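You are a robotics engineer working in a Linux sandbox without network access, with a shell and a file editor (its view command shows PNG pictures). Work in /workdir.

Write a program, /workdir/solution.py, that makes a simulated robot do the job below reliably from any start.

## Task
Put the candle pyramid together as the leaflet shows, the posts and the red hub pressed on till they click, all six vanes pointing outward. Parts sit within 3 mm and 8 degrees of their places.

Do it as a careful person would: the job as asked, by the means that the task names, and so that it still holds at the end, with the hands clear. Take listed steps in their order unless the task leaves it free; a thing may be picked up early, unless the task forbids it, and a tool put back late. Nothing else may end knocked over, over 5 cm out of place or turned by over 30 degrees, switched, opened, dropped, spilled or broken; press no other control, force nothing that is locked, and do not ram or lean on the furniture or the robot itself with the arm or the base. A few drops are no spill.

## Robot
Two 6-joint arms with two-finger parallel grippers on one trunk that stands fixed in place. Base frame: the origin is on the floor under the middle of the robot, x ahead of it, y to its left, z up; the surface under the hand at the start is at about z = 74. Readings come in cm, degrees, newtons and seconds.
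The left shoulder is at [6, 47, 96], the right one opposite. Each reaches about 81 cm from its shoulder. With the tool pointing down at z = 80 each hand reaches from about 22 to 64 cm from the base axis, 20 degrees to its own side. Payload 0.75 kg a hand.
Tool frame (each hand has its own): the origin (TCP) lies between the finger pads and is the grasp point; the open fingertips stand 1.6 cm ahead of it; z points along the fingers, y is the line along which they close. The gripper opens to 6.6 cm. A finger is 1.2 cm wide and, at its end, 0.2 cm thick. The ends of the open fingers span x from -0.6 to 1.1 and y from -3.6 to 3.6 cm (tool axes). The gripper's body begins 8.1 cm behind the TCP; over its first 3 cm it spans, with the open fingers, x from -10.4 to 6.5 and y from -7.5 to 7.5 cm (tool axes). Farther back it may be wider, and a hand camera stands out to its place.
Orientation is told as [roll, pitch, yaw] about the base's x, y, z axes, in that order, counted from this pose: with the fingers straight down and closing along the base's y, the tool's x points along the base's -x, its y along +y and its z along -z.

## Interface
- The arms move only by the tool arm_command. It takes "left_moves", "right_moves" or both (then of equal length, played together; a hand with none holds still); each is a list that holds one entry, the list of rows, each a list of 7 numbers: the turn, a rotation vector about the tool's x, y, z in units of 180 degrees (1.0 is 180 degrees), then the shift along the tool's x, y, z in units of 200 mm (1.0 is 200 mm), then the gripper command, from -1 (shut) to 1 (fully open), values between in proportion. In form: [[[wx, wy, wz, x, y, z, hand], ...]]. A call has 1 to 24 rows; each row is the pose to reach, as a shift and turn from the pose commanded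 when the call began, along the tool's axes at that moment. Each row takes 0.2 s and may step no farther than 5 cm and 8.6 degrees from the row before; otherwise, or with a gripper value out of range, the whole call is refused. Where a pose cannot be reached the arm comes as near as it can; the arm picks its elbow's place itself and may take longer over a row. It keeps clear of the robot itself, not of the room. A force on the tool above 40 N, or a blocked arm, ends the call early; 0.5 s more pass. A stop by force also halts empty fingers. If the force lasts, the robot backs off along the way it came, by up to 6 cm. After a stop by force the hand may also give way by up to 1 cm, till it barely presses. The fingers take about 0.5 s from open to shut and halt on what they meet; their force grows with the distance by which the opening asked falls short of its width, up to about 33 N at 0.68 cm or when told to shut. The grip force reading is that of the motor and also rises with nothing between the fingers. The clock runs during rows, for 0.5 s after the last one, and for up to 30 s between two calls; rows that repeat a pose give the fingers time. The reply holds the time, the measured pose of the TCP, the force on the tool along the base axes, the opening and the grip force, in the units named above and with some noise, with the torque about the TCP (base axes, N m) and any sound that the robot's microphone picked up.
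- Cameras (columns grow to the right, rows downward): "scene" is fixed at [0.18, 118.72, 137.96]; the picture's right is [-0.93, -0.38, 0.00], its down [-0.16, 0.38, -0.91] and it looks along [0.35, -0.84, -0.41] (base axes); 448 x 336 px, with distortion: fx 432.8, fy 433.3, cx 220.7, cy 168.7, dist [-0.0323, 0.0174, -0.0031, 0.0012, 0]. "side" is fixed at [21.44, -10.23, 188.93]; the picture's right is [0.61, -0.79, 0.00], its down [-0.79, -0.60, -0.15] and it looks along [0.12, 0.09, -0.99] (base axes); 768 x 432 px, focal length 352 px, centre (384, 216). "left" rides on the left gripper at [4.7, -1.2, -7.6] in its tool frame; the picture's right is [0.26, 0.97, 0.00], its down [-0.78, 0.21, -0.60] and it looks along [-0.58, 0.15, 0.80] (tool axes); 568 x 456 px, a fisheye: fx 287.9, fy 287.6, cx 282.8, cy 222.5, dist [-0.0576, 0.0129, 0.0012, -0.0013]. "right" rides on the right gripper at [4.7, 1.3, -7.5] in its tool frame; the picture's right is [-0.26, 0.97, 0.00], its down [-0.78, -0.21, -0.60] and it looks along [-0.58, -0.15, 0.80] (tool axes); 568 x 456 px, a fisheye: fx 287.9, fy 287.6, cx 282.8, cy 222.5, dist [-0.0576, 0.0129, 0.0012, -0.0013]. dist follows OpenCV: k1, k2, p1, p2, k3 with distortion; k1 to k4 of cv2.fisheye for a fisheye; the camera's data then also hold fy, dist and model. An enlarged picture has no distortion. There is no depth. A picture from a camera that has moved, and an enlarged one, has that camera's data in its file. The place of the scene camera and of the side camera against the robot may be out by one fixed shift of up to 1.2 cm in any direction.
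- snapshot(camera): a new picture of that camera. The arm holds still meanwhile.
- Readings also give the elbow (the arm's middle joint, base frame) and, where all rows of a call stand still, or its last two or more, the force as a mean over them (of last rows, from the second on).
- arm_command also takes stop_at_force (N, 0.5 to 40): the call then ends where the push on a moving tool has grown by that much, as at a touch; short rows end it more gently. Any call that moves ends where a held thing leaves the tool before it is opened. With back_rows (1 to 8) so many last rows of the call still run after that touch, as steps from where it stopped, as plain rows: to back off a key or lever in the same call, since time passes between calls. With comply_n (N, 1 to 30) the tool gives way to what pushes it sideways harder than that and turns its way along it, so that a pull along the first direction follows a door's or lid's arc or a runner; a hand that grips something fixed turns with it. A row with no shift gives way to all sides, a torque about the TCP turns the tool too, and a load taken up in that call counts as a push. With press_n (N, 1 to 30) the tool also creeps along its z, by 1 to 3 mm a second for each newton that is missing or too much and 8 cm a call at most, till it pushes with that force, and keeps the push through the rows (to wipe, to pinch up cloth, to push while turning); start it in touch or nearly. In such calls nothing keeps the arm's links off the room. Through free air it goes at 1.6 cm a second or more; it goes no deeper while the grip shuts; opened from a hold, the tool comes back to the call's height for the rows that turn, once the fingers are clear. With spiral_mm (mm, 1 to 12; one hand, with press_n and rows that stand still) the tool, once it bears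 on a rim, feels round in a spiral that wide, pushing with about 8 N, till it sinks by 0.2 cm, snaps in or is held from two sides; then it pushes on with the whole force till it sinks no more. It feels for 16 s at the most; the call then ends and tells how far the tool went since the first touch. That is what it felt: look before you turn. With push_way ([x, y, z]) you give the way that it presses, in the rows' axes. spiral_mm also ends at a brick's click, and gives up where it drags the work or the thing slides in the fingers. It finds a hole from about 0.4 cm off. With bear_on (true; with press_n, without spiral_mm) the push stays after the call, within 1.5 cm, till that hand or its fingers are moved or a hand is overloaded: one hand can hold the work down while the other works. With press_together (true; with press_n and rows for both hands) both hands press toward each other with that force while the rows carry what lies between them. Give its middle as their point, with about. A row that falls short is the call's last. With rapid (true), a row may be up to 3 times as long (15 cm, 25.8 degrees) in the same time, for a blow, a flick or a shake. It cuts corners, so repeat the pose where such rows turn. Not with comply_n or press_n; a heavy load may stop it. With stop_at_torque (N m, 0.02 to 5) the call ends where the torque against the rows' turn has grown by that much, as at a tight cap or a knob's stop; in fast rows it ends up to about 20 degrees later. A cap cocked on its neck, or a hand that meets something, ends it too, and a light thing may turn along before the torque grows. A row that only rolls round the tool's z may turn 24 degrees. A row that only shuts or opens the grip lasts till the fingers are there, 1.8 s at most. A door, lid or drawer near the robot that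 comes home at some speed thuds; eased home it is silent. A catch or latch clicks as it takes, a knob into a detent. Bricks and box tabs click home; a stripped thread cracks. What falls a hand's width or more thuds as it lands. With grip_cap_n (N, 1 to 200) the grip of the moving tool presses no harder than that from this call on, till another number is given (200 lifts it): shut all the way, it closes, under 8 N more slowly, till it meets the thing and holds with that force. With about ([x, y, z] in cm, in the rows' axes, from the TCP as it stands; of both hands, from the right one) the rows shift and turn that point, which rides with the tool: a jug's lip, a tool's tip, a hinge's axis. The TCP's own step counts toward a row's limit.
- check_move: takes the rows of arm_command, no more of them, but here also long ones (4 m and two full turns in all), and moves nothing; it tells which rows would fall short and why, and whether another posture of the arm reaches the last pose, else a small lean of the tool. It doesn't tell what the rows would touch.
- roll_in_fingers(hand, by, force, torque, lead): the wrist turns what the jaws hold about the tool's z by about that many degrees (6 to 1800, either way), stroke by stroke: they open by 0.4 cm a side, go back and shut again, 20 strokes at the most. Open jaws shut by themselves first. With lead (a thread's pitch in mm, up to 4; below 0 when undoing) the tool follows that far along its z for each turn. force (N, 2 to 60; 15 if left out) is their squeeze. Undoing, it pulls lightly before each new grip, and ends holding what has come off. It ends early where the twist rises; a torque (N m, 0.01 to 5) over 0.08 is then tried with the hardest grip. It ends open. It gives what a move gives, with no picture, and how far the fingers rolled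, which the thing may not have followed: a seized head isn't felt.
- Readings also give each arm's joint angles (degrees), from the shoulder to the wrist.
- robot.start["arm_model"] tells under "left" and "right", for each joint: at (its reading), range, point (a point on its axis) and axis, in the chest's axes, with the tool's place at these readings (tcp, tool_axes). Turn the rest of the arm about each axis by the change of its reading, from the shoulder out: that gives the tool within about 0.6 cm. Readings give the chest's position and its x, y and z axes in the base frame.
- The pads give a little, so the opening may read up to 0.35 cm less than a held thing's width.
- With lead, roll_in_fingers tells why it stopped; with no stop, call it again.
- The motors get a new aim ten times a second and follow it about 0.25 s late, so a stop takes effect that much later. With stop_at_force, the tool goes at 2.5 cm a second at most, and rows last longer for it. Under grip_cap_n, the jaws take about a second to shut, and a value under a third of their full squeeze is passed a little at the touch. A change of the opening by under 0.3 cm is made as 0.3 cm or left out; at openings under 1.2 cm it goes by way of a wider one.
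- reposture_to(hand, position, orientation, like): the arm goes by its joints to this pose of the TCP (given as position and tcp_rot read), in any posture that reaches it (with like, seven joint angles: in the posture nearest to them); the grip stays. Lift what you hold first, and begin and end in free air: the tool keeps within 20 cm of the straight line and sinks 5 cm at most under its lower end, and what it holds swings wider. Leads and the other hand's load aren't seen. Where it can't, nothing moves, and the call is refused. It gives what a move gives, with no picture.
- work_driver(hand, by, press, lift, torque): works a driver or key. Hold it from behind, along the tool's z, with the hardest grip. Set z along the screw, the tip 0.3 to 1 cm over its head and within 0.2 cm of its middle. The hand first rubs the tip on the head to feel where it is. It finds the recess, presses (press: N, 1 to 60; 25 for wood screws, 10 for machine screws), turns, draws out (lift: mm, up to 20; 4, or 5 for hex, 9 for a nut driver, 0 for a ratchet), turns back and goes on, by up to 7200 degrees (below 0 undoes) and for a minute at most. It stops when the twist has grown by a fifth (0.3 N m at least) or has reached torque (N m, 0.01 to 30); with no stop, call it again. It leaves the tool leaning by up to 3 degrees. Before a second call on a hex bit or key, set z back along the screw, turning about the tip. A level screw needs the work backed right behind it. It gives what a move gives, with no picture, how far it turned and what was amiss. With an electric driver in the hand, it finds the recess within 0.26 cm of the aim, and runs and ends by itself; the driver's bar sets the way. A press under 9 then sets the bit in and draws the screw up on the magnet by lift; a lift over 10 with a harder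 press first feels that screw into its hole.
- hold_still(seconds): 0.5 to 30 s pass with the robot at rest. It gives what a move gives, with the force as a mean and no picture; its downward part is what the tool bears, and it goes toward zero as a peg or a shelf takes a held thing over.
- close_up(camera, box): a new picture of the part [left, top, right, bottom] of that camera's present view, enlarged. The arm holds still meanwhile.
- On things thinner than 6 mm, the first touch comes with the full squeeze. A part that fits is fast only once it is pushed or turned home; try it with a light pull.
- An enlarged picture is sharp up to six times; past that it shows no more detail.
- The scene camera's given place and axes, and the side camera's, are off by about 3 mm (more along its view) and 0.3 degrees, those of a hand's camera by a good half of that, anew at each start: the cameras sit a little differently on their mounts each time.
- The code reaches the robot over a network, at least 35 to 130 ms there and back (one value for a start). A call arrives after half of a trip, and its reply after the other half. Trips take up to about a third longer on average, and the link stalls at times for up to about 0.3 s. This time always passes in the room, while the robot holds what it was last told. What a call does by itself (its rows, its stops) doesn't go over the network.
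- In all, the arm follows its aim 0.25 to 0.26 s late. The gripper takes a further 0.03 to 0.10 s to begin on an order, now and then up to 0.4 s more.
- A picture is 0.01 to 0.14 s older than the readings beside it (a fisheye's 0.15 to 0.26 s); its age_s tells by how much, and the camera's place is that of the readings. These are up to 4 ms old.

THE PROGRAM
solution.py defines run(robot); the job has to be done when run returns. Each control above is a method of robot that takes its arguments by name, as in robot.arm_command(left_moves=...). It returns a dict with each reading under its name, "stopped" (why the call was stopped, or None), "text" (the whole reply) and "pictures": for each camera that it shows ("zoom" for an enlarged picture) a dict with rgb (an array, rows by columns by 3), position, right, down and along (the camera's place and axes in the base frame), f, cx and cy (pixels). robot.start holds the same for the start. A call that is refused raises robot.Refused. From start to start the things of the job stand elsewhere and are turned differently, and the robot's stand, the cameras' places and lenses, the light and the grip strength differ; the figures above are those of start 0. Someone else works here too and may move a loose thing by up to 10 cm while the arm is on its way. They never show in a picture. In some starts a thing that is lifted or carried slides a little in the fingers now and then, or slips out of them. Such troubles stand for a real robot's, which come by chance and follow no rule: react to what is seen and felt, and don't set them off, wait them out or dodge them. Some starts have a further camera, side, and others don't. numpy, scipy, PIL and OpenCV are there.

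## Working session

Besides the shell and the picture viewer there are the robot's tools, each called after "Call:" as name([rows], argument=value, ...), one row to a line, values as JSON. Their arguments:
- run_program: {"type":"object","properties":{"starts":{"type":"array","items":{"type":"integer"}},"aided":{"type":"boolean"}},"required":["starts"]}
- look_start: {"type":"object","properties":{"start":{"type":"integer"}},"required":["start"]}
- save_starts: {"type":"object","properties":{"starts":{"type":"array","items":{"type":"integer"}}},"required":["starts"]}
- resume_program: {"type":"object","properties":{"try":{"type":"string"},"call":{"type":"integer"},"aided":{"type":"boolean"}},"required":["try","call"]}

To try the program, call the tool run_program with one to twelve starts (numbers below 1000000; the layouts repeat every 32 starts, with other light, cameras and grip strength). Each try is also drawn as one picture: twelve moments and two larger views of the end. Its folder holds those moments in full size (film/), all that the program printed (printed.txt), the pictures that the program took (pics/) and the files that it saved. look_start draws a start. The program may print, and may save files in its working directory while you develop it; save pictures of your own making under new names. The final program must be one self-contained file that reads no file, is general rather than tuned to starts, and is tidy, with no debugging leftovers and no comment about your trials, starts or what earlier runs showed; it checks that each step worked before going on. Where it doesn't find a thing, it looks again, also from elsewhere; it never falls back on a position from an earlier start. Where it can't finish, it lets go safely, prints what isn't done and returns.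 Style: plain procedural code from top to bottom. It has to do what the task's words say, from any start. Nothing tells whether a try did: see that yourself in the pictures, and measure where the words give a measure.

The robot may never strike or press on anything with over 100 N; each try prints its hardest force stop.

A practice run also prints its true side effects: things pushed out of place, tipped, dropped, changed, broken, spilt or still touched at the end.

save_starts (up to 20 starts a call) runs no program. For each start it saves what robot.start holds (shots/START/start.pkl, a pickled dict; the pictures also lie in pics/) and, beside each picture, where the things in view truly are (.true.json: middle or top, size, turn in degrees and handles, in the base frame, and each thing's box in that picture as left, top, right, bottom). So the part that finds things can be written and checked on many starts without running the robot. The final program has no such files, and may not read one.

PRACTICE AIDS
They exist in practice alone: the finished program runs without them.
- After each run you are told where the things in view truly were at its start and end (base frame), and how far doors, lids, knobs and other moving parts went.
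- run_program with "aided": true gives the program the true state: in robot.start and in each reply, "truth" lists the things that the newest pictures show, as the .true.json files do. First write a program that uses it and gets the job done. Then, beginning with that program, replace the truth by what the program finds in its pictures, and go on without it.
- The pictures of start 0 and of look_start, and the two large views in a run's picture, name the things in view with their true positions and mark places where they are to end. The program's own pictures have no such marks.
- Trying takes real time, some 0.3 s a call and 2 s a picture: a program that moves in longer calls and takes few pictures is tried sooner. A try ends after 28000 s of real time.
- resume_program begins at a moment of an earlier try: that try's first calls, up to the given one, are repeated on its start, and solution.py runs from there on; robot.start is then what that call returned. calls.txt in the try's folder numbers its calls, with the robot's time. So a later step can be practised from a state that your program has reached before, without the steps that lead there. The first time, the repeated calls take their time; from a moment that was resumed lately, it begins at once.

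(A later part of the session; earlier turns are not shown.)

```bash
cd /workdir && cat src/g_room.py src/h_plan.py src/h2_ways.py
```

```text
# --------------------------------------------------------- keeping clear of things

FAR = 2.5


def box_corners(xs, ys, zs):
    return np.array([(x, y, z) for x in xs for y in ys for z in zs], float)


def cloud_of(bodies, spacing):
    """Points on the faces of convex bodies."""
    points = []
    for corners in bodies:
        for a, b, c in corners[ConvexHull(corners).simplices]:
            count = int(1.5 * max(norm(b - a), norm(c - b), norm(a - c)) / spacing) + 1
            u, v = np.mgrid[:count + 1, :count + 1].reshape(2, -1) / count
            points.append((a + u[:, None] * (b - a) + v[:, None] * (c - a))[u + v < 1.001])
    points = np.vstack(points)
    return points[np.unique((points / spacing).round(), axis=0, return_index=True)[1]].astype(np.float32)


def solid(bodies, spacing):
    corners = np.vstack(bodies)
    return Record(planes=np.array([piece(c) for c in bodies], np.float32), corners=corners, low=corners.min(0),
                  high=corners.max(0), bodies=bodies, cloud=cloud_of(bodies, spacing))


def finger_corners(span):
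    cuts = ((1.6, -0.5, 0.85, 0, 0.2), (-4.3, -2.7, 2.8, 0.3, 3.1), (-7, -2.7, 2.8, 0.3, 3.1))
    finger = np.vstack([box_corners((x0, x1), (span / 2 + y0, span / 2 + y1), [z]) for z, x0, x1, y0, y1 in cuts])
    return [finger, finger * [1, -1, 1]]


@lru_cache(None)
def hand_solid(span):
    """The fingers as they are, and the rest of the hand with some room around it."""
    camera_box = np.vstack([box_corners([x], (-3, 3), zs) for x, zs in ((-11.2, (-9.1, -13.2)), (-6, (-10.8, -14.2)),
                                                                        (-3, (-10.8, -13.5)))])
    return solid(finger_corners(span) + [box_corners((-2.7, 2.7), (-7.9, 7.9), (-6.7, -10.6)),
                                         box_corners((2, 6.9), (-3.1, 3.1), (-6.6, -10.3)), camera_box,
                                         box_corners((-4.3, 3.6), (-3.4, 3.4), (-8.5, -24))], 1.0)


SOLIDS = {kind: solid(S.corners, {"base": 0.6, "leaflet": 1.3}.get(kind, 0.35 if kind in STEPS else 0.5))
          for kind, S in SHAPES.items()}
STAND = cloud_of([box_corners((14, 18), (-58, 58), (74, 84))], 1.2)


def gap(body, T, cloud):
    """The distance from a solid at the pose T to the nearest point of the cloud, up to FAR."""
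    local = (cloud - T[:3, 3].astype(np.float32)) @ T[:3, :3].astype(np.float32)
    local = local[((local > body.low - FAR) & (local < body.high + FAR)).all(1)]
    if not len(local):
        return FAR
    planes = body.planes.transpose(1, 0, 2)
    return min(FAR, (planes[..., :3] @ local.T + planes[..., 3:]).max(0).min())


def pose_of(part):
    if part.holder:
        return part.holder.pose @ part.grip
    return pose_of(part.parent) @ part.seat if part.parent else part.pose


def arm_cloud(arm, q, span):
    elbow, wrist, T, _ = links(arm.shoulder, q)
    middles = np.vstack([np.linspace(arm.shoulder, elbow, 9), np.linspace(elbow, wrist, 9)])
    return np.vstack([apply(T, hand_solid(round(span, 1)).cloud)] + [middles + 4 * way for way in (*np.eye(3), *-np.eye(3))])


def room_of(world, without=(), more=()):
    """What a hand has to keep clear of."""
    clouds = [apply(pose_of(part), SOLIDS[part.kind].cloud) for part in world.parts if part not in without]
    return Record(cloud=np.vstack([STAND, world.fixtures, *clouds, *more]).astype(np.float32), table=world.table + world.unknown)


def room_for(world, arm):
    other = other_arm(world, arm)
    return room_of(world, [arm.load], [arm_cloud(other, other.q, other.opening)])


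def other_arm(world, arm):
    return world.arms["left" if arm.side == "right" else "right"]


def body_gap(room, body, T):
    return min(gap(body, T, room.cloud), (body.corners @ T[2, :3]).min() + T[2, 3] - room.table)


def arm_gap(room, arm, q, span, load=None):
    """How far the forearm, the hand and what it holds stay from everything else."""
    elbow, wrist, T, _ = links(arm.shoulder, q)
    least = body_gap(room, hand_solid(round(span, 1)), T)
    if load and least > 0:
        least = min(least, body_gap(room, SOLIDS[load.kind], T @ load.grip))
    if least > 0:
        way, off = unit(elbow - wrist).astype(np.float32), room.cloud - wrist.astype(np.float32)
        along = off @ way
        near = np.einsum("ij,ij->i", off, off) - along ** 2 + (along - np.clip(along, 0, FOREARM)) ** 2
        least = min(least, np.sqrt(max(near.min(), 0)) - 4.5)
    return least


def travel(arm, q0, q1):
    """About how far any point of the hand goes between two postures."""
    return norm((q1 - q0) * [1.0, 1.0, 0.8, 0.35, 0.38, 0.25])


def route(world, arm, goal, span, margin):
    """Postures that lead clear of everything to the goal, or None."""
    room = room_for(world, arm)
    ends = [arm.q, goal]
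    end_gaps = [arm_gap(room, arm, q, span, arm.load) for q in ends]

    def free(q):
        wanted = min([margin] + [g - 0.15 + margin ** 2 / 20 * travel(arm, q, end) for g, end in zip(end_gaps, ends)])
        return arm_gap(room, arm, q, span, arm.load) >= wanted

    def passable(q0, q1):
        shares = np.linspace(0, 1, int(travel(arm, q0, q1) / 1.5) + 3)[1:-1]
        return all(free(q0 + share * (q1 - q0)) for share in world.chance.permutation(shares))

    nodes, lengths = list(ends), {}
    for batch in range(4):
        for end in ends:
            T = links(arm.shoulder, end)[2]
            for up, back in ((4, 0), (9, 0), (16, 3), (24, 6), (0, 5), (3, 10), (10, 12)):
                shift = up * EZ - back * T[:3, 2] + world.chance.normal(0, 2 * batch, 3)
                q = nearest_posture(arm, shifted(T, shift) @ spin(world.chance.normal(0, 8 * batch, 3)), end)
                if q is not None and free(q):
                    nodes.append(q)
        while True:
            table = [[lengths.get((min(i, k), max(i, k)), travel(arm, a, b) + 6) for k, b in enumerate(nodes)]
                     for i, a in enumerate(nodes)]
            total, before = dijkstra(table, indices=0, return_predecessors=True)
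            if not np.isfinite(total[1]):
                break
            chain = [1]
            while chain[0]:
                chain.insert(0, before[chain[0]])
            legs = [leg for leg in map(tuple, np.sort([chain[:-1], chain[1:]], 0).T) if leg not in lengths]
            for i, k in legs:
                lengths[i, k] = table[i][k] if passable(nodes[i], nodes[k]) else np.inf
                if np.isinf(lengths[i, k]):
                    break
            else:
                return [nodes[k] for k in chain[1:]]
    return None


# ------------------------------------------------------------ choosing grasps

def pinches(point, closing, toward, leans, width, cost=0.0, depth=0.0, final=True):
    """Grasps on a point that lies depth ahead of the TCP, leaning about the closing line.

    pose is the tool in the part's frame as it comes, shut as it holds; a final grasp can put the part in."""
    grasps = []
    for lean in leans:
        z = turn(lean * np.asarray(closing)) @ toward
        for y in (closing, -closing):
            x = np.cross(y, z)
            T = frame(point - depth * z - 0.1 * x, np.stack([x, y, z], 1))
            grasps.append(Record(pose=T, shut=T, width=width, cost=cost + 0.8 * (x[2] > 0.2), final=final))
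            grasps[-1].plain = grasps[-1]
    return grasps


def upright_pinches(spots, leans):
    return [g for height, width, cost, depth in spots for g in pinches(height * EZ, EY, -EZ, leans, width, cost, depth)]


def askew(grasps, point, angles, axis=EX):
    """The grasps, and the same turned about an axis of the part; the fingers set the part right as they shut."""
    return grasps + [Record(**{**vars(g), "pose": nudged(g.pose, np.r_[a * axis, ORIGIN], point),
                               "cost": g.cost + 0.2 + (a / 35) ** 2, "width": g.width + abs(a) / 35})
                     for g in grasps for a in angles]


def vane_pinches():
    """On the head's sides, for putting it in; on the peg, the head's length or the blade, for picking it up."""
    head, peg, middle = 1.05 * EZ, -0.55 * EZ, 0.38 * EZ
    sideways = [*range(30, 151, 15), *range(-150, -29, 15)]
    grasps = askew(pinches(head, EY, -EZ, range(-60, 61, 15), 1.2, 0, 0.8), head, (-25, -13, 13, 25))
    grasps += askew(pinches(peg, EX, EZ, range(-135, 136, 15), 0.66, 1.0, 1.3, False), peg, (-30, -15, 15, 30), EZ)
    grasps += askew(pinches(middle, EZ, EX, sideways, 3.2, 1.5, 1.3, False), middle, (-14, 14))
    across, normal = PITCH[:3, 1], PITCH[:3, 2]
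    for along, out in ((4.8, 0.4), (6.8, 1.0)):
        for sign in (1, -1):
            point = along * EX + 1.18 * EZ - sign * out * across
            grasps += askew(pinches(point, normal, sign * across, sign * np.arange(-60, 81, 20), 0.25, 0.3, 0.6, False),
                            point, (-45, -33, -18, 18, 33, 45))
    for along, width in ((4.5, 3.1), (7.3, 4.2)):
        grasps += pinches(along * EX + 1.18 * EZ, across, normal, np.add(sideways, 90), width, 2.0, 1.1, False)
    return grasps


LEANS = (0, 15, 25, 35, 45, 55, 65, 75, 85, 95, 110, 130, 150, 180)
GRASPS = {
    "turntable": upright_pinches([(13.5, 0.5, 0, 0), (10, 0.5, 0.2, 0), (3.6, 1.6, 1, 0.8)], LEANS),
    "tree": upright_pinches([(2.7, 2.3, 0, 0), (2.7, 2.3, 0.6, 0.9), (4.1, 1.7, 1, 0.7)], LEANS),
    "post": upright_pinches([(9.3, 1.6, 0, 0), (6.5, 1.6, 0, 0), (12.4, 1.8, 0.6, 0), (4.3, 1.6, 0.5, 0),
                             (9.3, 1.6, 1, 1.0), (4.3, 1.6, 1.2, 1.0), (12.4, 1.8, 1.4, 0.9)], LEANS),
    "crown": [g for along in (3.3, 5) for g in pinches(along * EX + 0.55 * EZ, EY, -EZ, range(-180, 180, 10), 2.4, 0, 1.3)],
    "hub": upright_pinches([(2.35, 2.2, 0, 0.9)], LEANS[:7])
    + askew(pinches(3.3 * EY + 0.7 * EZ, EZ, -EY, (-40, 0, 40), 1.4, 1, 0.6, False), 3.3 * EY + 0.7 * EZ, (-20, 20)),
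    "vane": vane_pinches(),
    "candle": upright_pinches([(4.6, 1.35, 0, 0), (4.8, 1.35, 0.7, 1.1), (1.3, 1.35, 1.2, 1.1)], LEANS),
}
HANDLES = {"turntable": upright_pinches([(13.5, 0.5, 0, 0), (10, 0.5, 0.2, 0)], LEANS[:9]),
           "hub": upright_pinches([(3.95, 1.3, 0, 1.1)], LEANS[:9]),
           "base": upright_pinches([(1.05, 2.1, 0, 1.2)], LEANS[:7])}
SPINS = {"base": 15, "turntable": 15, "tree": 15, "post": 15, "crown": 120, "hub": 15, "vane": 360, "candle": 10}
HOVER = {"turntable": 2.4, "tree": 2.0, "post": 2.4, "crown": 6.3, "hub": 2.2, "vane": 2.2, "candle": 2.5}
CLICKING = ("post", "hub")
BACK = 5.0


def spins(kind):
    return np.array([spin(a * EZ) for a in range(0, 360, SPINS[kind])])


def open_span(width, room=2.0):
    return min(width + room, FULL_OPENING)


def backed(T, distance):
    return shifted(T, -distance * T[:3, 2])


def stance_cost(room, arm, q, span, rise):
    """What it costs in nearness to things to come in along the fingers to q, and to rise from there."""
    T, cost = links(arm.shoulder, q)[2], 0.0
    for pose, wanted in ((T, 0.7), (backed(T, BACK / 2), 1.2), (backed(T, BACK), 1.8), (shifted(T, rise * EZ), 1.2)):
        near = nearest_posture(arm, pose, q)
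        if near is None or abs(near - q).max() > 45 or abs(near[4]) < 8 or near[2] < 18:
            return np.inf
        least = arm_gap(room, arm, near, span)
        if least < 0.03:
            return np.inf
        cost += 1.5 * max(1 - least / wanted, 0) ** 2
    return cost


def push_cost(arm, poses):
    """What it costs that a push with a leaning tool twists the soft wrist."""
    lean, out = HAND_LENGTH * poses[:, :2, 2], unit(poses[:, :2, 3] - arm.shoulder[:2])
    return 0.07 * abs((lean * out).sum(1)) + 0.25 * abs((lean * out[:, ::-1] * [1, -1]).sum(1))


def best_stance(room, arm, poses, span, rise, limit=np.inf, pushing=False):
    """The cheapest of the tool poses, with its posture and cost."""
    q, strain = easiest_postures(arm.shoulder, poses)
    strain = strain + pushing * push_cost(arm, poses)
    best = Record(cost=np.inf)
    for k in np.argsort(strain):
        if strain[k] + 0.05 >= min(best.cost, limit):
            break
        cost = strain[k] + stance_cost(room, arm, q[k], span, rise)
        if cost < best.cost:
            best = Record(cost=cost, pose=poses[k], q=q[k], index=k)
    return best


for kind, grasps in GRASPS.items():
    grasps[:] = [g for g in grasps if all(
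        gap(hand_solid(round(open_span(g.width, 1.2), 1)), backed(g.pose, back), SOLIDS[kind].cloud) > 0.1
        for back in (0, 1.5, 3))]


# ------------------------------------------------- planning a part's way to its seat

HAND_OVER_COST = 3.0
MEETING_SPOTS = np.array([(x, y, z) for x in (31, 38) for y in (-12, 0, 12) for z in (90, 98, 107)], float)
MEETINGS = np.array([frame(MEETING_SPOTS[k % len(MEETING_SPOTS)], R)
                     for k, R in enumerate(Rotation.random(6000, random_state=0).as_matrix())])
NO_WAY = Record(cost=np.inf)


def new_search(world, kind, seats):
    """What the planning for a kind of part keeps at hand. A setting is a turn of the rotor, with its cost."""
    carrier, middle = first_of(world, STEPS[kind].parent), first_of(world, "base").pose[:3, 3]
    moving = [p for p in world.parts if p.holder or p.kind == kind and is_loose(p) and norm(p.pose[:3, 3] - middle) < 12]
    spots = np.array([seat @ turned_by for seat in seats for turned_by in spins(kind)])
    search = Record(world=world, kind=kind, spots=spots, settings=[], known={}, least={})
    for by in [0] + [30, -30, 60, -60, 90, -90, 120, -120, 150, -150, 180] * (kind in ("tree", "vane")):
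        turn_in_mind(world, carrier, by)
        cost = (1.5 + abs(by) / 60 + world.spoiled.get("swing", 0)) * (by != 0)
        search.settings.append(Record(by=by, cost=cost, room=room_of(world, moving), goals=pose_of(carrier) @ spots))
        turn_in_mind(world, carrier, -by)
    goals, costs = (np.array([getattr(s, name) for s in search.settings]) for name in ("goals", "cost"))
    for arm in world.arms.values():
        least = {g: (easiest_postures(arm.shoulder, goals @ g.shut)[1].min(1) + costs).min()
                 for g in GRASPS[kind] if g.final and g.plain is g}
        search.least[arm] = np.array([least.get(g.plain, np.inf) for g in GRASPS[kind]])
    return search


def way_in(search, arm, hold, limit):
    """How an arm can put the part into a seat as it holds it, and by how much the rotor has to be turned for that."""
    best, key = NO_WAY, (arm.side, "place")
    for setting in search.settings if hold.final else []:
        effort = setting.cost + search.world.spoiled.get(key, 0)
        stance = best_stance(setting.room, arm, setting.goals @ hold.shut, open_span(hold.width, 1), HOVER[search.kind],
                             min(best.cost, limit) - effort, search.kind in CLICKING)
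        if effort + stance.cost < best.cost:
            best = Record(cost=effort + stance.cost, act="place", key=key, by=setting.by, stance=stance,
                          seat=search.spots[stance.index])
    return best


@lru_cache(100000)
def hands_apart(first, second, turned_by):
    """Whether two hands on one part keep clear of each other as one comes and the other goes."""
    second = turned_grasp(second, spin(turned_by * EZ))
    for staying, moving in ((first, second), (second, first)):
        cloud = apply(staying.shut, hand_solid(round(staying.width, 1)).cloud).astype(np.float32)
        hand = hand_solid(round(open_span(moving.width), 1))
        if any(gap(hand, backed(moving.shut, back), cloud) < 0.7 for back in (0, BACK / 2, BACK)):
            return False
    return True


def meeting(search, giver, hold, grasp, limit):
    """The postures of both arms for a hand-over."""
    taker, room = other_arm(search.world, giver), search.settings[0].room
    poses = MEETINGS @ frame(-MIDDLES[search.kind])
    (giving, first), (taking, second) = (easiest_postures(a.shoulder, poses @ g.shut)
                                         for a, g in ((giver, hold), (taker, grasp)))
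    costs = 0.5 * (first + second) + (MEETINGS[:, 2, 3] - 90) / 40
    for k in np.argsort(costs)[:40]:
        if costs[k] >= limit:
            break
        sides = ((giver, giving[k], hold, taker, taking[k]), (taker, taking[k], grasp, giver, giving[k]))
        if all(stance_cost(room, arm, q, FULL_OPENING, 0) == 0
               and arm_gap(Record(cloud=arm_cloud(other, beside, 0), table=0), arm, q, g.width) > 0.3
               for arm, q, g, other, beside in sides):
            if body_gap(room, SOLIDS[search.kind], poses[k]) > 2:
                return Record(cost=costs[k], giving=giving[k], taking=taking[k])
    return NO_WAY


def way_on(search, arm, hold, passes, limit=np.inf):
    """The cheapest way from a hold to a seat, with up to so many hand-overs."""
    best, searched = search.known.get((arm, hold, passes), (NO_WAY, -np.inf))
    if best.cost < searched or limit <= searched:
        return best
    best, other = way_on(search, arm, hold, 0, limit) if passes else way_in(search, arm, hold, limit), other_arm(search.world, arm)
    if passes:
        grasps, turns = GRASPS[search.kind], range(0, 360, max(45, SPINS[search.kind]))
        least = np.minimum(search.least[other], HAND_OVER_COST + search.least[arm].min() if passes > 1 else np.inf)
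        facing = np.array([g.shut[:3, 2] for g in grasps]) @ np.transpose([hold.shut[:3, 2] @ turn(a * EZ) for a in turns])
        costs = [g.cost + search.world.spoiled.get((other.side, g), 0) if g.plain is g else np.inf for g in grasps]
        efforts = HAND_OVER_COST + np.array(costs)[:, None] + 0.4 * facing
        bounds = efforts + least[:, None]
        for k, t in zip(*np.unravel_index(np.argsort(bounds, None), bounds.shape)):
            allowed = min(best.cost - 0.5, limit, 18)
            if bounds[k, t] >= allowed:
                break
            if hands_apart(hold, grasps[k], turns[t]):
                rest = way_on(search, other, grasps[k], passes - 1, allowed - efforts[k, t])
                if efforts[k, t] + rest.cost < allowed:
                    grasp = turned_grasp(grasps[k], spin(turns[t] * EZ))
                    place = meeting(search, arm, hold, grasp, allowed - efforts[k, t] - rest.cost)
                    if place.cost < np.inf:
                        best = Record(cost=efforts[k, t] + rest.cost + place.cost, act="pass", key=(other.side, grasps[k]),
                                      by=rest.by, grasp=grasp, meeting=place)
    search.known[arm, hold, passes] = best, limit
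    return best


def turned_grasp(grasp, turned_by):
    return Record(**{**vars(grasp), "pose": turned_by @ grasp.pose, "shut": turned_by @ grasp.shut})


def pick_options(search, part):
    """The grasps on a loose part, each with the least that its whole way can cost.

    Where room is short, a grasp may be taken with a narrower opening or a little higher."""
    world, grasps, options = search.world, GRASPS[part.kind], []
    room = room_of(world, [part])
    room.table = min(room.table, corners_of(part)[:, 2].min()) - 0.05
    poses = part.pose @ spins(part.kind) @ np.array([g.pose for g in grasps])[:, None]
    for arm in world.arms.values():
        passed = HAND_OVER_COST + min(search.least[other_arm(world, arm)].min(), HAND_OVER_COST + search.least[arm].min())
        strains = easiest_postures(arm.shoulder, poses)[1].min(1)
        for grasp, tools, strain, least in zip(grasps, poses, strains, np.minimum(search.least[arm], passed)):
            low = tools[:, 2, 3].min() < room.table + 4
            for narrower, higher in [(0, 0), (0.9, 0)] + [(0, 0.3), (0.9, 0.3), (0.5, 0.6)] * int(low):
                effort = grasp.cost + world.spoiled.get((part, arm.side, grasp), 0) + 1.5 * narrower + 3 * higher
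                options.append(Record(bound=effort + strain + least, effort=effort, least=least, part=part, room=room, arm=arm,
                                      grasp=grasp, width=grasp.width - narrower, tools=tools, higher=higher))
    return options


def way_up(search, parts):
    """The cheapest way for one of the loose parts; it begins with picking it up."""
    best = NO_WAY
    for o in sorted((option for part in parts for option in pick_options(search, part)), key=lambda option: option.bound):
        allowed = best.cost - 0.3 - o.effort
        if o.bound - o.effort >= allowed:
            break
        stance = best_stance(o.room, o.arm, frame(o.higher * EZ) @ o.tools, open_span(o.width), 3, allowed - o.least)
        if stance.cost + o.least < allowed:
            rest = way_on(search, o.arm, o.grasp.plain, 2, allowed - stance.cost)
            if stance.cost + rest.cost < allowed:
                grasp = turned_grasp(o.grasp, spins(search.kind)[stance.index])
                grasp.width = o.width
                best = Record(cost=o.effort + stance.cost + rest.cost, act="pick", key=(o.part, o.arm.side, o.grasp), by=rest.by,
                              part=o.part, arm=o.arm, grasp=grasp, stance=stance)
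    return best
```

```bash
cd /workdir && cat src/i_see.py src/j_act.py src/k_do.py
```

```text
# ------------------------------------------------------- seeing known parts

SYMMETRY = {"base": 120, "turntable": 120, "crown": 120, "hub": 60}
ROUND = ("turntable", "tree", "post", "hub", "candle")
HOLD_SLACK = (3, 10, 3, 0.4, 0.15, 0.4)
# A seated vane's blade has play, so its head alone tells how the hub stands.
STEADY = {**SHAPES, "vane": shape([SHAPES["vane"].edges[SHAPES["vane"].edges[:, 0] < 1]], [], SHAPES["vane"].pieces)}


def blockers(world, views, shown):
    """The pieces of the hands and of other things that may hide the shown parts from the views."""
    things = [(hand_solid(round(arm.opening, 1)), arm.pose, 2 if any(v.arm is arm for v in views) else None)
              for arm in world.arms.values()]
    things += [(SOLIDS[p.kind], pose_of(p), None) for p in world.parts if p not in shown]
    target, pieces = corners_of(*shown), [np.zeros((0, SIDES + 4, 4))]
    for body, T, count in things:
        for view in views:
            box, pixels = project(view, target), project(view, apply(T, body.corners))
            if np.all(pixels.max(0) > box.min(0) - 20) and np.all(pixels.min(0) < box.max(0) + 20):
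                pieces.append(body.planes[:count] @ inv(T))
                break
    return np.concatenate(pieces)


def corners_of(*parts):
    return np.vstack([apply(pose_of(part), SOLIDS[part.kind].corners) for part in parts])


def look_at(arm, *parts):
    return look(arm, corners_of(*parts), 25)


def best_spin(views, S, T, others, widest):
    """T turned about its z to where the holes, and whatever else is not round, fit best."""
    radial = abs((S.edges[:, :2] * S.edges[:, 3:5]).sum(1)) > 0.02 * norm(S.edges[:, :2], axis=1)
    marks = shape([S.edges[radial]], [S.flanks[norm(S.flanks[:, :2], axis=1) > 1]], S.pieces)
    angles = np.arange(-widest, widest + 1, 10)
    tries = [fit(views, [guess(marks, T @ spin(a * EZ), (0.1, 0.1, 8, 0.03, 0.03, 0.03), ORIGIN, others, T[:3, :3])], (11, 4))
             for a in angles]
    return tries[np.argmax([(t.agree - 0.4).sum() - abs(a) / 60 for t, a in zip(tries, angles)])].pose


def guess_for(world, views, part, slack):
    """A part in its believed pose, with those that stand on it."""
    standing = [p for p in world.parts if p.parent is part and p.kind != "hub"]
    S = joined(SHAPES[part.kind], *[placed(STEADY[p.kind], p.seat) for p in standing])
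    axes = part.holder.pose[:3, :3] if part.holder else np.eye(3)
    return guess(S, pose_of(part), slack, MIDDLES[part.kind], blockers(world, views, [part] + standing), axes)


def restarted(g, T):
    return Record(**{**vars(g), "pose": T, "expected": T})


def refit(world, views, part, slack, search=0.0, widest=0):
    """Fits a part near its believed pose. It may lie as far off as search, and be turned about its z by widest."""
    best = fit(views, [guess_for(world, views, part, slack)])
    if search:
        start = slide(views[0], best.shape, best.expected, search, best.others)
        if norm(apply(start, best.pivot) - apply(best.pose, best.pivot)) > 0.1:
            found = fit(views, [restarted(best, start)])
            best = found if found.score > best.score + 0.02 else best
    if widest:
        widest = widest if riders(world, part) else min(widest, SYMMETRY[part.kind] // 2)
        start = best_spin(views, best.shape, best.pose, best.others, widest)
        if norm(turn_of(inv(start) @ best.pose)) > 2:
            best = fit(views, [restarted(best, start)], (8, 5, 3, 2))
    best.sure = best.score > 0.25 and best.count > 20
    return best


def see_hold(world, arm, views):
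    """Measures how the part lies in the fingers, where it may have swung round. Returns whether it was seen."""
    best = refit(world, views, arm.load, HOLD_SLACK, 0.8)
    if best.score < 0.4:
        for swung in (15, -15, 30, -30, 45, -45, 60, -60, 75, -75, 90, -90):
            start = nudged(best.expected, np.r_[swung * arm.pose[:3, 1], ORIGIN], apply(arm.pose, 0.5 * EZ))
            found = fit(views, [restarted(best, start)])
            if found.score > max(best.score + 0.1, 0.4) and found.count > 40:
                best, found.sure = found, True
    if best.sure:
        arm.load.grip = inv(arm.pose) @ best.pose
    return best.sure


def believe(world, part, T):
    """Takes over a part's pose as seen; a seated part moves or turns what it sits on."""
    if part.holder:
        part.grip = inv(part.holder.pose) @ T
    elif is_loose(part):
        part.pose = T
    else:
        base, old = first_of(world, "base"), pose_of(part)
        base.pose = shifted(base.pose, (T - old)[:3, 3] * [1, 1, 0])
        turn_in_mind(world, part, turn_of(inv(old) @ T)[2])


def turn_in_mind(world, part, by):
    if part.kind == "base":
        part.pose = part.pose @ spin(by * EZ)
    elif by:
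        first_of(world, "turntable").seat = first_of(world, "turntable").seat @ spin(by * EZ)


def motion_of(kind, old, new):
    """What takes a part from the old pose to the new, leaving out a round part's turn about its axis."""
    R = align(old[:3, 2], new[:3, 2]) if kind in ROUND else new[:3, :3] @ old[:3, :3].T
    return frame(new[:3, 3] - R @ old[:3, 3], R)


# ------------------------------------------------------------- getting around

SIGHT = unit([-0.26, 0, 0.96])
VIEW_TURNS = np.array([tool_turn(tilt, heading, roll) for heading in range(-180, 180, 12)
                       for roll, tilts in ((0, (-10, 5, 20, 35, 50, 62)), (180, (20, 35, 50, 65, 80))) for tilt in tilts])


def go(world, arm, goal, span=None):
    """Takes the arm round everything to a posture. Where the wrist is straight, it goes by its joints."""
    span = arm.span if span is None else span
    width = arm.opening if arm.load else max(span, arm.opening)
    path = next(filter(None, (route(world, arm, goal, width, margin) for margin in (2.0, 1.3, 0.7))), None)
    if path is None:
        other = other_arm(world, arm)
        return not other.load and not is_parked(other) and goal is not arm.rest and park(world, other) and go(world, arm, goal, span)
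    pending = []
    for a, b in zip([arm.q, *path], path):
        steps = np.linspace(a, b, 60)
        straight = np.flatnonzero(abs(steps[:, 4]) < 8)
        if len(straight):
            entry, way_out = steps[max(straight[0] - 1, 0)], steps[min(straight[-1] + 1, 59)]
            if straight[0] and follow(arm, pending + [entry], rest=0, span=span):
                return False
            for q in np.linspace(entry, way_out, int(travel(arm, entry, way_out) / 15) + 2)[1:]:
                anchor(arm, q)
            pending = []
        pending.append(b)
    return not follow(arm, pending, span=span)


def glide(arm, T, pace=1.5, **options):
    """Moves the tool straight to T."""
    path = straight_path(arm, arm.q, T)
    return "out of reach" if path is None else follow(arm, path, pace, **options)


def is_parked(arm):
    return travel(arm, arm.q, arm.rest) < 3


def park(world, arm):
    return is_parked(arm) or go(world, arm, arm.rest)


def make_way(world, arm, q):
    """Parks the other arm if it is idle and near to the posture q of this one."""
    other = other_arm(world, arm)
    apart = cKDTree(arm_cloud(other, other.q, 0)[::8]).query(arm_cloud(arm, q, 0)[::8])[0].min()
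    if apart < 10 and not other.load:
        park(world, other)


def viewpoint(world, arm, points, dip, distances=(17, 21, 27), shown=()):
    """A posture from which the arm's camera sees the points, looking down by about dip."""
    focus, room = points.mean(0), room_for(world, arm)
    sights = np.tile(VIEW_TURNS @ SIGHT, (len(distances), 1))
    eyes = focus - sights * np.repeat(distances, len(VIEW_TURNS))[:, None]
    poses = np.tile(np.eye(4), (len(eyes), 1, 1))
    poses[:, :3, :3] = np.tile(VIEW_TURNS, (len(distances), 1, 1))
    poses[:, :3, 3] = eyes - poses[:, :3, :3] @ arm.mount[:3, 3]
    q, costs = easiest_postures(arm.shoulder, poses)
    costs = 0.5 * costs + norm(eyes - focus, axis=1) / 8 + ((np.degrees(np.arcsin(-sights[:, 2])) - dip) / 14) ** 2
    costs += np.nan_to_num(norm(q - arm.q, axis=1)) / 200
    other = other_arm(world, arm)
    pieces = np.concatenate([hand_solid(round(other.opening, 1)).planes @ inv(other.pose)]
                            + [SOLIDS[p.kind].planes @ inv(pose_of(p)) for p in world.parts if p not in shown])
    ahead = Record(table=room.table, cloud=apply(shifted(other.pose, -4 * EZ), hand_solid(3).cloud).astype(np.float32))
    best, goal = np.inf, None
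    for k in np.argsort(costs):
        if costs[k] >= best:
            break
        cost = costs[k] + 6 * hidden(points, eyes[k], pieces).mean()
        if cost < best and min(arm_gap(r, arm, q[k], FULL_OPENING, arm.load) for r in (room, ahead)) > 2.4:
            best, goal = cost, q[k]
    return goal


def watch(world, arm, points, dip, distances=(17, 21, 27), shown=()):
    """Takes an arm to where its camera sees the points."""
    goal = viewpoint(world, arm, points, dip, distances, shown)
    return goal is not None and go(world, arm, goal, None if arm.load else FULL_OPENING)


# ------------------------------------------------------ gripping and handing over

EMPTY = 0.04


def settle(arm, point, tolerance=0.15):
    for _ in range(3):
        if norm(point - arm.pose[:3, 3]) > tolerance:
            steer(arm, arm.pose[:3, 3], point - arm.pose[:3, 3], weights=(1, 1, 1))


def reach_for(world, arm, part, grasp, q):
    """Brings the open fingers round a part, by sight.

    Returns None, or its pose as this hand sees it: without and with a round part's turn about its axis."""
    T, start, views = links(arm.shoulder, q)[2], pose_of(part), []
    make_way(world, arm, q)
    if not go(world, arm, nearest_posture(arm, backed(T, BACK), q), open_span(grasp.width)):
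        return None
    slack = (4, 4, 4, 0.6, 0.6, 0.6) if part.holder else (4, 4, 6, 1, 1, 0.3)
    for back, search, widest in ((1.8, 2.5, 60 * (part.kind in SYMMETRY)), (0, 0, 0)):
        views.append(look_at(arm, part))
        found = refit(world, views, part, slack, search, widest)
        if not found.sure:
            part.lost = True
            return None
        believe(world, part, found.pose)
        goal = motion_of(part.kind, start, found.pose) @ T
        if norm(goal[:3, 3] - T[:3, 3]) > 2 or norm(turn_of(inv(T) @ goal)) > 20:
            return None
        if glide(arm, backed(goal, back), 0.8 + back / 3):
            return None
    settle(arm, goal[:3, 3])
    return motion_of(part.kind, start, found.pose) @ start, found.pose


def shut_on(arm, grasp, seen):
    """Shuts the fingers. Returns where that leaves the part in them, or None if they are empty."""
    set_fingers(arm, 0, 5)
    if arm.opening < max(0.6 * grasp.plain.width - 0.75, EMPTY):
        return None
    plain, grip = inv(grasp.shut) @ grasp.pose @ inv(arm.pose) @ np.array(seen)
    return shifted(grip, -(plain @ grasp.shut)[1, 3] * EY)


def take_hold(arm, part, grasp, grip):
    part.holder, part.grip, part.grasp, arm.load = arm, grip, grasp, part


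def let_go(arm):
    """Opens the fingers a little and draws them back."""
    set_fingers(arm, open_span(max(arm.opening, 0.3), 1.4), 4)
    for back in (BACK, BACK / 2):
        if glide(arm, backed(arm.pose, back), 1.0) != "out of reach":
            break


def still_held(world, arm):
    """Checks by the opening and by sight that the hand has its part, and how."""
    part = arm.load
    seen = see_hold(world, arm, [look_at(arm, part)])
    if arm.opening < (EMPTY if part.grasp.plain.width < 1 else 0.3) and not (seen and part.kind == "vane"):
        part.pose, part.holder, part.lost, arm.load = pose_of(part), None, True, None
    return arm.load is part


def pick(world, part, way):
    arm, grasp = way.arm, way.grasp
    seen = reach_for(world, arm, part, grasp, way.stance.q)
    if seen is None:
        return False
    grip = shut_on(arm, grasp, seen)
    if grip is None:
        part.lost = True
        let_go(arm)
        return False
    take_hold(arm, part, grasp, grip)
    glide(arm, shifted(arm.pose, 3.5 * EZ), 1.0, free=False)
    return True


def hand_over(world, part, way):
    giver, taker = part.holder, other_arm(world, part.holder)
    make_way(world, giver, way.meeting.giving)
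    if not go(world, giver, way.meeting.giving):
        return False
    seen = reach_for(world, taker, part, way.grasp, way.meeting.taking)
    if seen is None:
        return False
    grip = shut_on(taker, way.grasp, seen)
    if grip is None:
        let_go(taker)
        return False
    giver.load = None
    take_hold(taker, part, way.grasp, grip)
    let_go(giver)
    return True


def hold_of(part):
    """The grasp as it is by the last measurement."""
    G = inv(part.grip)
    hold = Record(pose=G, shut=G, width=max(part.holder.opening, 0.2) + 0.2, final=part.grasp.final)
    hold.plain = hold
    return hold
```

```bash
cd /workdir && cat src/l_place.py src/n_survey.py
```

```text
# ---------------------------------------------------------- putting a part in

def landmark(world, kind):
    """What shows where a seat is. The shaft is too thin for that, but it stands in the middle of the base."""
    return first_of(world, "base" if kind == "hub" else STEPS[kind].parent)


def seat_pose(world, kind, seat, mark_pose=None):
    T = pose_of(first_of(world, STEPS[kind].parent)) @ seat
    return T if mark_pose is None else mark_pose @ inv(pose_of(landmark(world, kind))) @ T


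def look_at_seat(world, arm, part):
    return look(arm, np.vstack([corners_of(landmark(world, part.kind)),
                                apply(pose_of(part), [ORIGIN, 1.5 * MIDDLES[part.kind]])]), 20)


def see_seat(world, part, seat, arms, widest):
    """Sees a held part and its seat together. Returns the pose that it is to take as its hand reckons, or None."""
    mark, slack = landmark(world, part.kind), (0.8, 0.8, 6, 0.5, 0.5, 0.4)
    views = [look_at_seat(world, arm, part) for arm in arms]
    found = refit(world, views[-1:], mark, slack, 2.0, widest * (mark.kind != "base"))
    if not found.sure:
        mark.lost = True
        return None
    believe(world, mark, found.pose)
    below, above = guess_for(world, views, mark, slack), guess_for(world, views, part, HOLD_SLACK)
    fit(views, [below, above], view_slack=(1, 1, 1, 0.3, 0.3, 0.3))
    if above.score < 0.2:
        return None
    part.grip = inv(part.holder.pose) @ above.pose
    return motion_of(part.kind, above.pose, seat_pose(world, part.kind, seat, below.pose)) @ above.pose


def see_amiss(world, part, seat, arm):
    """Sees how a part lies in its seat; under load the hand is not where it reads. Returns it and the seat, or None."""
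    views, mark = [look_at_seat(world, arm, part)], landmark(world, part.kind)
    below = refit(world, views, mark, (3, 3, 6, 1, 1, 1), 2.0)
    above = refit(world, views, part, HOLD_SLACK if part.holder is arm else (5, 5, 5, 0.6, 0.6, 0.6), 1.2)
    if not below.sure or not above.sure:
        return None
    return above.pose, motion_of(part.kind, above.pose, seat_pose(world, part.kind, seat, below.pose)) @ above.pose


def tip_of(kind):
    """The point of a part that enters first."""
    return -STEPS[kind].depth * EZ * (kind not in ("crown", "hub", "candle"))


def step_to(part, goal, height, free=True):
    """Steers the part's tip to a height over its place. Returns what is then amiss."""
    tip = tip_of(part.kind)
    aim = apply(goal, tip + height * EZ)
    steer(part.holder, apply(pose_of(part), tip), aim - apply(pose_of(part), tip), free)
    return apply(pose_of(part), tip) - aim


def lower_in(part, goal):
    """Brings the tip close over its hole, and then half a centimetre into it."""
    depth = STEPS[part.kind].depth
    for height in (depth + 0.5, depth + 0.25):
        miss = step_to(part, goal, height)
    for _ in range(4):
        if norm(miss[:2]) > (0.05 if part.kind in ("vane", "hub") else 0.08) or miss[2] > 0.2:
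            miss = step_to(part, goal, depth + 0.15)
    step_to(part, goal, depth - 0.15, False)
    if 0.05 < step_to(part, goal, depth - 0.55, False)[2] < 0.45:
        step_to(part, goal, depth - 0.8, False)


def hover(part, goal, height, free=True):
    return glide(part.holder, goal @ frame(height * EZ) @ inv(part.grip), 0.7, free=free)


def call_helper(world, part, seat, arms):
    """Takes the other hand's camera to where it sees the part go in."""
    helper, depth = other_arm(world, part.holder), STEPS[part.kind].depth
    around_tip = [polar(0.9, a, z) for a in (0, 120, 240) for z in (depth + 0.1, depth + 0.8)] + tip_of(part.kind)
    if watch(world, helper, apply(seat_pose(world, part.kind, seat), around_tip), 15 if part.kind == "hub" else 28, shown=[part]):
        arms.append(helper)


def enter(world, part, seat, arms):
    """Tries till the part's tip is seen to be in its hole. Returns the pose that it is to take, or None."""
    kind, depth = part.kind, STEPS[part.kind].depth
    for attempt in range(6):
        if len(arms) == 1 and (kind in ("hub", "vane") or attempt == 2):
            call_helper(world, part, seat, arms)
        goal = see_seat(world, part, seat, arms, 180 if attempt == 0 else 10)
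        if goal is not None and attempt == 0:
            goal = None if hover(part, goal, HOVER[kind]) else see_seat(world, part, seat, arms, 0)
        if goal is not None and kind == "crown":
            for height in np.arange(pose_of(part)[2, 3] - goal[2, 3] - 0.5, 2.3, -0.5):
                step_to(part, goal, height)
            goal = see_seat(world, part, seat, arms, 0)
        if goal is None:
            return None
        lower_in(part, goal)
        seen = see_amiss(world, part, seat, arms[-1])
        if seen and (apply(seen[0], tip_of(kind)) - apply(seen[1], tip_of(kind)))[2] < depth - 0.35:
            return goal
        if part.holder.opening < EMPTY or hover(part, goal, depth + 1.1, False):
            return None
    return None


def press_home(world, part, arm, seat, watcher):
    """Pushes harder and harder till it clicks. Returns whether it did.

    The hub is kept in the middle by sight: a shaft that leans on the crown would lever the posts out."""
    start, clicks, aside, point = arm.q, arm.clicks, np.zeros(3), arm.pose[:3, 3]
    foot = np.r_[pose_of(part)[:2, 3], point[2]]
    for force in range(5, 30, 3):
        if push_down(arm, start, foot, force, aside) or arm.clicks != clicks or norm(arm.pose[:3, 3] - point) > 2.5:
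            break
        seen = part.kind == "hub" and see_amiss(world, part, seat, watcher)
        if seen:
            aside = np.clip(aside - (seen[0] - seen[1])[:3, 3] * [1, 1, 0], -1.2, 1.2)
    clicked = arm.clicks > clicks
    push_down(arm, np.r_[arm.q[:3], start[3:]], foot, 0)
    return clicked


def place(world, part, way):
    """Puts the held part in, presses it home, lets go and checks how it sits."""
    arm, kind = part.holder, part.kind
    make_way(world, arm, way.stance.q)
    above = (nearest_posture(arm, shifted(way.stance.pose, (HOVER[kind] + more) * EZ), way.stance.q) for more in (1.3, 0))
    if not go(world, arm, next(q for q in above if q is not None)):
        return False
    arms = [arm]
    goal = enter(world, part, way.seat, arms)
    if goal is None:
        if arm.pose[2, 3] < way.stance.pose[2, 3] + HOVER[kind]:
            glide(arm, shifted(arm.pose, HOVER[kind] * EZ), 0.7, free=False)
        return False
    for height in (0.25, 0.05) if kind in CLICKING else (0.2, -0.05, -0.25):
        step_to(part, goal, height, False)
    home = kind not in CLICKING or any(press_home(world, part, arm, way.seat, arms[-1]) for _ in range(2))
    part.seat = way.seat @ spin(turn_of(inv(seat_pose(world, kind, way.seat)) @ goal)[2] * (kind in ROUND) * EZ)
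    part.parent, part.holder, arm.load = first_of(world, STEPS[kind].parent), None, None
    let_go(arm)
    return sits_well(world, part, arms[-1], 0.3 if home else 0.1)


def sits_well(world, part, arm, highest):
    """Looks at a part that was put in. One that is not home counts as loose again."""
    seen = see_amiss(world, part, part.seat, arm)
    if seen:
        off = inv(seen[1]) @ seen[0]
        if norm(off[:2, 3]) < 0.45 and off[2, 3] < highest and angle(off[:3, 2], EZ) < 7:
            return True
    for rider in riders(world, part)[::-1]:
        rider.pose, rider.parent, rider.lost = pose_of(rider), None, True
    part.pose, part.parent, part.lost = seen[0] if seen else pose_of(part), None, not seen
    return False


# ------------------------------------------------- turning the rotor or the base

def arc(part, T, by):
    """The tool's poses as it turns a part about its upright axis."""
    return [nudged(T, np.r_[a * EZ, ORIGIN], pose_of(part)[:3, 3]) for a in np.linspace(0, by, int(abs(by) / 4) + 2)[1:]]


def arc_path(arm, part, q, by):
    path = [q]
    for T in arc(part, links(arm.shoulder, q)[2], by):
        path.append(nearest_posture(arm, T, path[-1]))
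        if path[-1] is None or abs(path[-1] - path[-2]).max() > 20 or abs(path[-1][4]) < 10:
            return None
    return path[1:]


def way_round(world, part, by):
    """The hand and the grasp with which to turn a part."""
    rotor = part if part.kind == "base" else first_of(world, "turntable")
    room, still = room_of(world), room_of(world, [rotor] + riders(world, rotor))
    spots = [s @ t for s in (ring(8.8, 0, 3, 60) if part.kind == "base" else [np.eye(4)]) for t in spins(part.kind)]
    grasps = [turned_grasp(g, spot) for g in HANDLES[part.kind] for spot in spots]
    starts = pose_of(part) @ np.array([g.pose for g in grasps])
    ends = nudged(np.eye(4), np.r_[by * EZ, ORIGIN], pose_of(part)[:3, 3]) @ starts
    best = Record(cost=np.inf)
    for arm in [arm for arm in world.arms.values() if not arm.load]:
        q, costs = easiest_postures(arm.shoulder, starts)
        costs = costs + easiest_postures(arm.shoulder, ends)[1] + [g.cost for g in grasps]
        for k in np.argsort(costs):
            if costs[k] >= best.cost:
                break
            span, path = open_span(grasps[k].width), arc_path(arm, part, q[k], by)
            if path and all(arm_gap(still, arm, step, span) > 0.8 for step in path[::2]):
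                cost = costs[k] + stance_cost(room, arm, q[k], span, 0) + stance_cost(still, arm, path[-1], span, 0)
                if cost < best.cost:
                    best = Record(cost=cost, arm=arm, grasp=grasps[k], q=q[k], by=by)
    return best


def swing(world, part, by):
    """Turns the base, the turntable or the hub by that much, or by as much of it as one stroke allows."""
    ways = [way_round(world, part, stroke) for stroke in {by, *np.clip(by, [-70, -45, -25], [70, 45, 25])}]
    way = min(ways, key=lambda w: w.cost - abs(getattr(w, "by", 0)) / 12)
    if np.isinf(way.cost):
        return False
    arm = way.arm
    if reach_for(world, arm, part, way.grasp, way.q) is None:
        return False
    set_fingers(arm, 0, 5)
    path = arc_path(arm, part, arm.q, way.by)
    turned_round = arm.opening > EMPTY and path is not None and not follow(arm, path, 1.5, free=False)
    if turned_round:
        turn_in_mind(world, part, way.by)
    let_go(arm)
    found = refit(world, [look_at(arm, part)], part, (1, 1, 8, 0.6, 0.6, 0.4), 2.0, 60)
    if found.sure:
        believe(world, part, found.pose)
    return turned_round


# ------------------------------------------------------------ looking over the table

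TABLE_SPOTS = np.array([(x, y, 76) for x in range(26, 81, 6) for y in range(-54, 49, 6)], float)
BASE_RIM = np.array([polar(11, bearing) for bearing in range(0, 360, 30)])


def new_world(robot):
    """Till the table has been seen, all the room up to the height of the tallest part counts as taken."""
    unseen = cloud_of([box_corners((64, 66), (-120, 60), (92, 108))], 1.5)
    return Record(robot=robot, arms={side: new_arm(robot, side) for side in ("left", "right")}, parts=[], fixtures=unseen,
                  table=TABLE_HEIGHT, unknown=21, chance=np.random.default_rng(0), tuning=np.zeros(24), spoiled={})


def lookouts(world, arm, points, count, distances, ways):
    """Postures from which the camera sees the points from new sides; ways lists from where they were seen."""
    chance, room = world.chance, room_for(world, arm)
    turns = np.array([tool_turn(*angles) for angles in chance.uniform((-15, -180, -45), (55, 180, 45), (5000, 3))])
    sights = turns @ SIGHT
    eyes = chance.choice(points, len(turns)) - sights * chance.uniform(*distances, (len(turns), 1))
    poses = np.array([frame(eye - R @ arm.mount[:3, 3], R) for eye, R in zip(eyes, turns)])
    q, strain = easiest_postures(arm.shoulder, poses)
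    easy = (strain < 1.5) & (poses[:, 2, 3] > room.table + 3) & (eyes[:, 0] > 20)
    q, eyes, sights = q[easy], eyes[easy], sights[easy]
    toward, nearness = unit(points - eyes[:, None]), distances[0] / norm(points - eyes[:, None], axis=2)
    worth = ((toward * sights[:, None]).sum(2) > 0.93) * np.minimum(1.4 * nearness, 1) ** 2
    chosen, usable = [], np.ones(len(q), bool)
    while len(chosen) < count and usable.any():
        novelty = np.min([norm(toward - way, axis=2) for way in ways] + [np.full(worth.shape, 0.6)], 0)
        seen = sum(way.any(1) for way in ways)
        k = np.argmax(usable * (0.01 + (worth * novelty / (1 + seen) ** 1.5).sum(1)))
        usable[k] = False
        if arm_gap(room, arm, q[k], FULL_OPENING, arm.load) > 2.4:
            chosen.append(q[k])
            ways.append(toward[k] * (worth[k] > 0)[:, None])
    return chosen


def tour(world, arm, points, count, distances, ways, framed=None):
    """Takes pictures of the points from many sides."""
    park(world, other_arm(world, arm))
    stops, views = lookouts(world, arm, points, count, distances, ways), []
    while stops:
        q = stops.pop(np.argmin([travel(arm, arm.q, stop) for stop in stops]))
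        if go(world, arm, q, None if arm.load else FULL_OPENING):
            views.append(look(arm, framed))
            mask_fingers(views[-1])
    return views


def balance_white(arm, views):
    """Takes the colour cast out of a camera's pictures, by the mat."""
    pixels = np.hstack([view.rgb[::6, ::6] for view in views])
    colour = np.median(pixels[likeness(tones(pixels), PAINT_TABLE[PAINTS.index("mat")]) > 0.5], 0)
    gains = np.clip(np.nan_to_num(MAT_COLOUR * colour[1] / colour, nan=1), 0.9, 1.1).astype(np.float32)
    arm.gains = arm.gains * gains
    for view in views:
        view.rgb *= gains


def spot_base(views):
    """Where a brown disc of the base's size lies, or None."""
    brown = paint_field(views, TABLE_HEIGHT)[PAINTS.index("brown"), round(BASE_TOP / LAYER)]
    radius = norm(np.mgrid[-55:56, -55:56], axis=0) * CELL
    disc, beside = radius < 10, (radius > 13) & (radius < 16)
    fitting = cv2.filter2D(brown, -1, disc / disc.sum() - beside / beside.sum())
    cell = np.array(np.unravel_index(fitting.argmax(), fitting.shape))
    return frame([*(FIELD_CORNER + CELL * cell), TABLE_HEIGHT + BASE_TOP]) if fitting.max() > 0.4 else None


def tune_by_base(world, views, base):
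    """Calibrates the arms by the views that show the base. Returns its pose, or None if too few do."""
    S, slack = SHAPES["base"], (4, 4, 6, 2, 2, 2)
    shares = [in_sight(view, project(view, apply(base, BASE_RIM))).mean() for view in views]
    showing = [views[k] for k in np.argsort(shares)[::-1] if shares[k] > 0.4]
    bearings = [bearing_of(best_spin([view], S, fit([view], [guess(S, slide(view, S, base, 6), slack)]).pose, (), 60)[:3, 0])
                for view in showing[:7]]
    base = base @ spin(min(bearings, key=lambda b: abs(wrap(np.subtract(bearings, b), 120)).sum(), default=0) * EZ)
    for reach in (6, 2):
        fits = [(view, fit([view], [guess(S, slide(view, S, base, reach), slack)])) for view in showing]
        sightings = [sighting(view, found) for view, found in fits if found.score > 0.45]
        if any(sum(s.arm is arm for s in sightings) < 4 for arm in world.arms.values()):
            return None
        base = calibrate(world, sightings, base)
        for view in views:
            locate(view)
    return base


def take_stock(world, views):
    """Adds the things that the views show and that are not yet known. Returns whether all are known."""
    field = paint_field(views, world.table)
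    world.mat = mat_of(field) if len(world.parts) == 1 else world.mat
    for kind, (count, *_) in LYING.items():
        lost = [part for part in world.parts if part.kind == kind and part.lost and is_loose(part)]
        wanted = count - sum(part.kind == kind for part in world.parts) + len(lost)
        for found in find(world, views, field, kind, wanted) if wanted else []:
            if lost:
                lost.sort(key=lambda part: norm(part.pose[:3, 3] - found.pose[:3, 3]))
                part = lost.pop(0)
                part.pose, part.lost = found.pose, False
            else:
                world.parts.append(new_part(kind, found.pose))
    return all(sum(part.kind == kind and not part.lost for part in world.parts) == LYING[kind][0] for kind in STEPS)


def survey(world):
    """Looks over the table, calibrates by the base, and finds the parts. Returns whether the base was found."""
    views, ways = [], []
    for _ in range(3):
        for arm in world.arms.values():
            new = tour(world, arm, TABLE_SPOTS, 12, (30, 44), ways)
            if new:
                balance_white(arm, new)
            views += new
        base = None if world.parts else spot_base(views)
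        if base is not None:
            for arm in list(world.arms.values())[::-1]:
                views += tour(world, arm, base[None, :3, 3], 5, (28, 50), [], apply(base, BASE_RIM))
            base = tune_by_base(world, views, base)
            world.parts = [] if base is None else [new_part("base", base)]
        if world.parts and take_stock(world, views):
            break
    if first_of(world, "leaflet"):
        world.fixtures = np.zeros((0, 3))
    world.unknown = 0
    return bool(world.parts)
```

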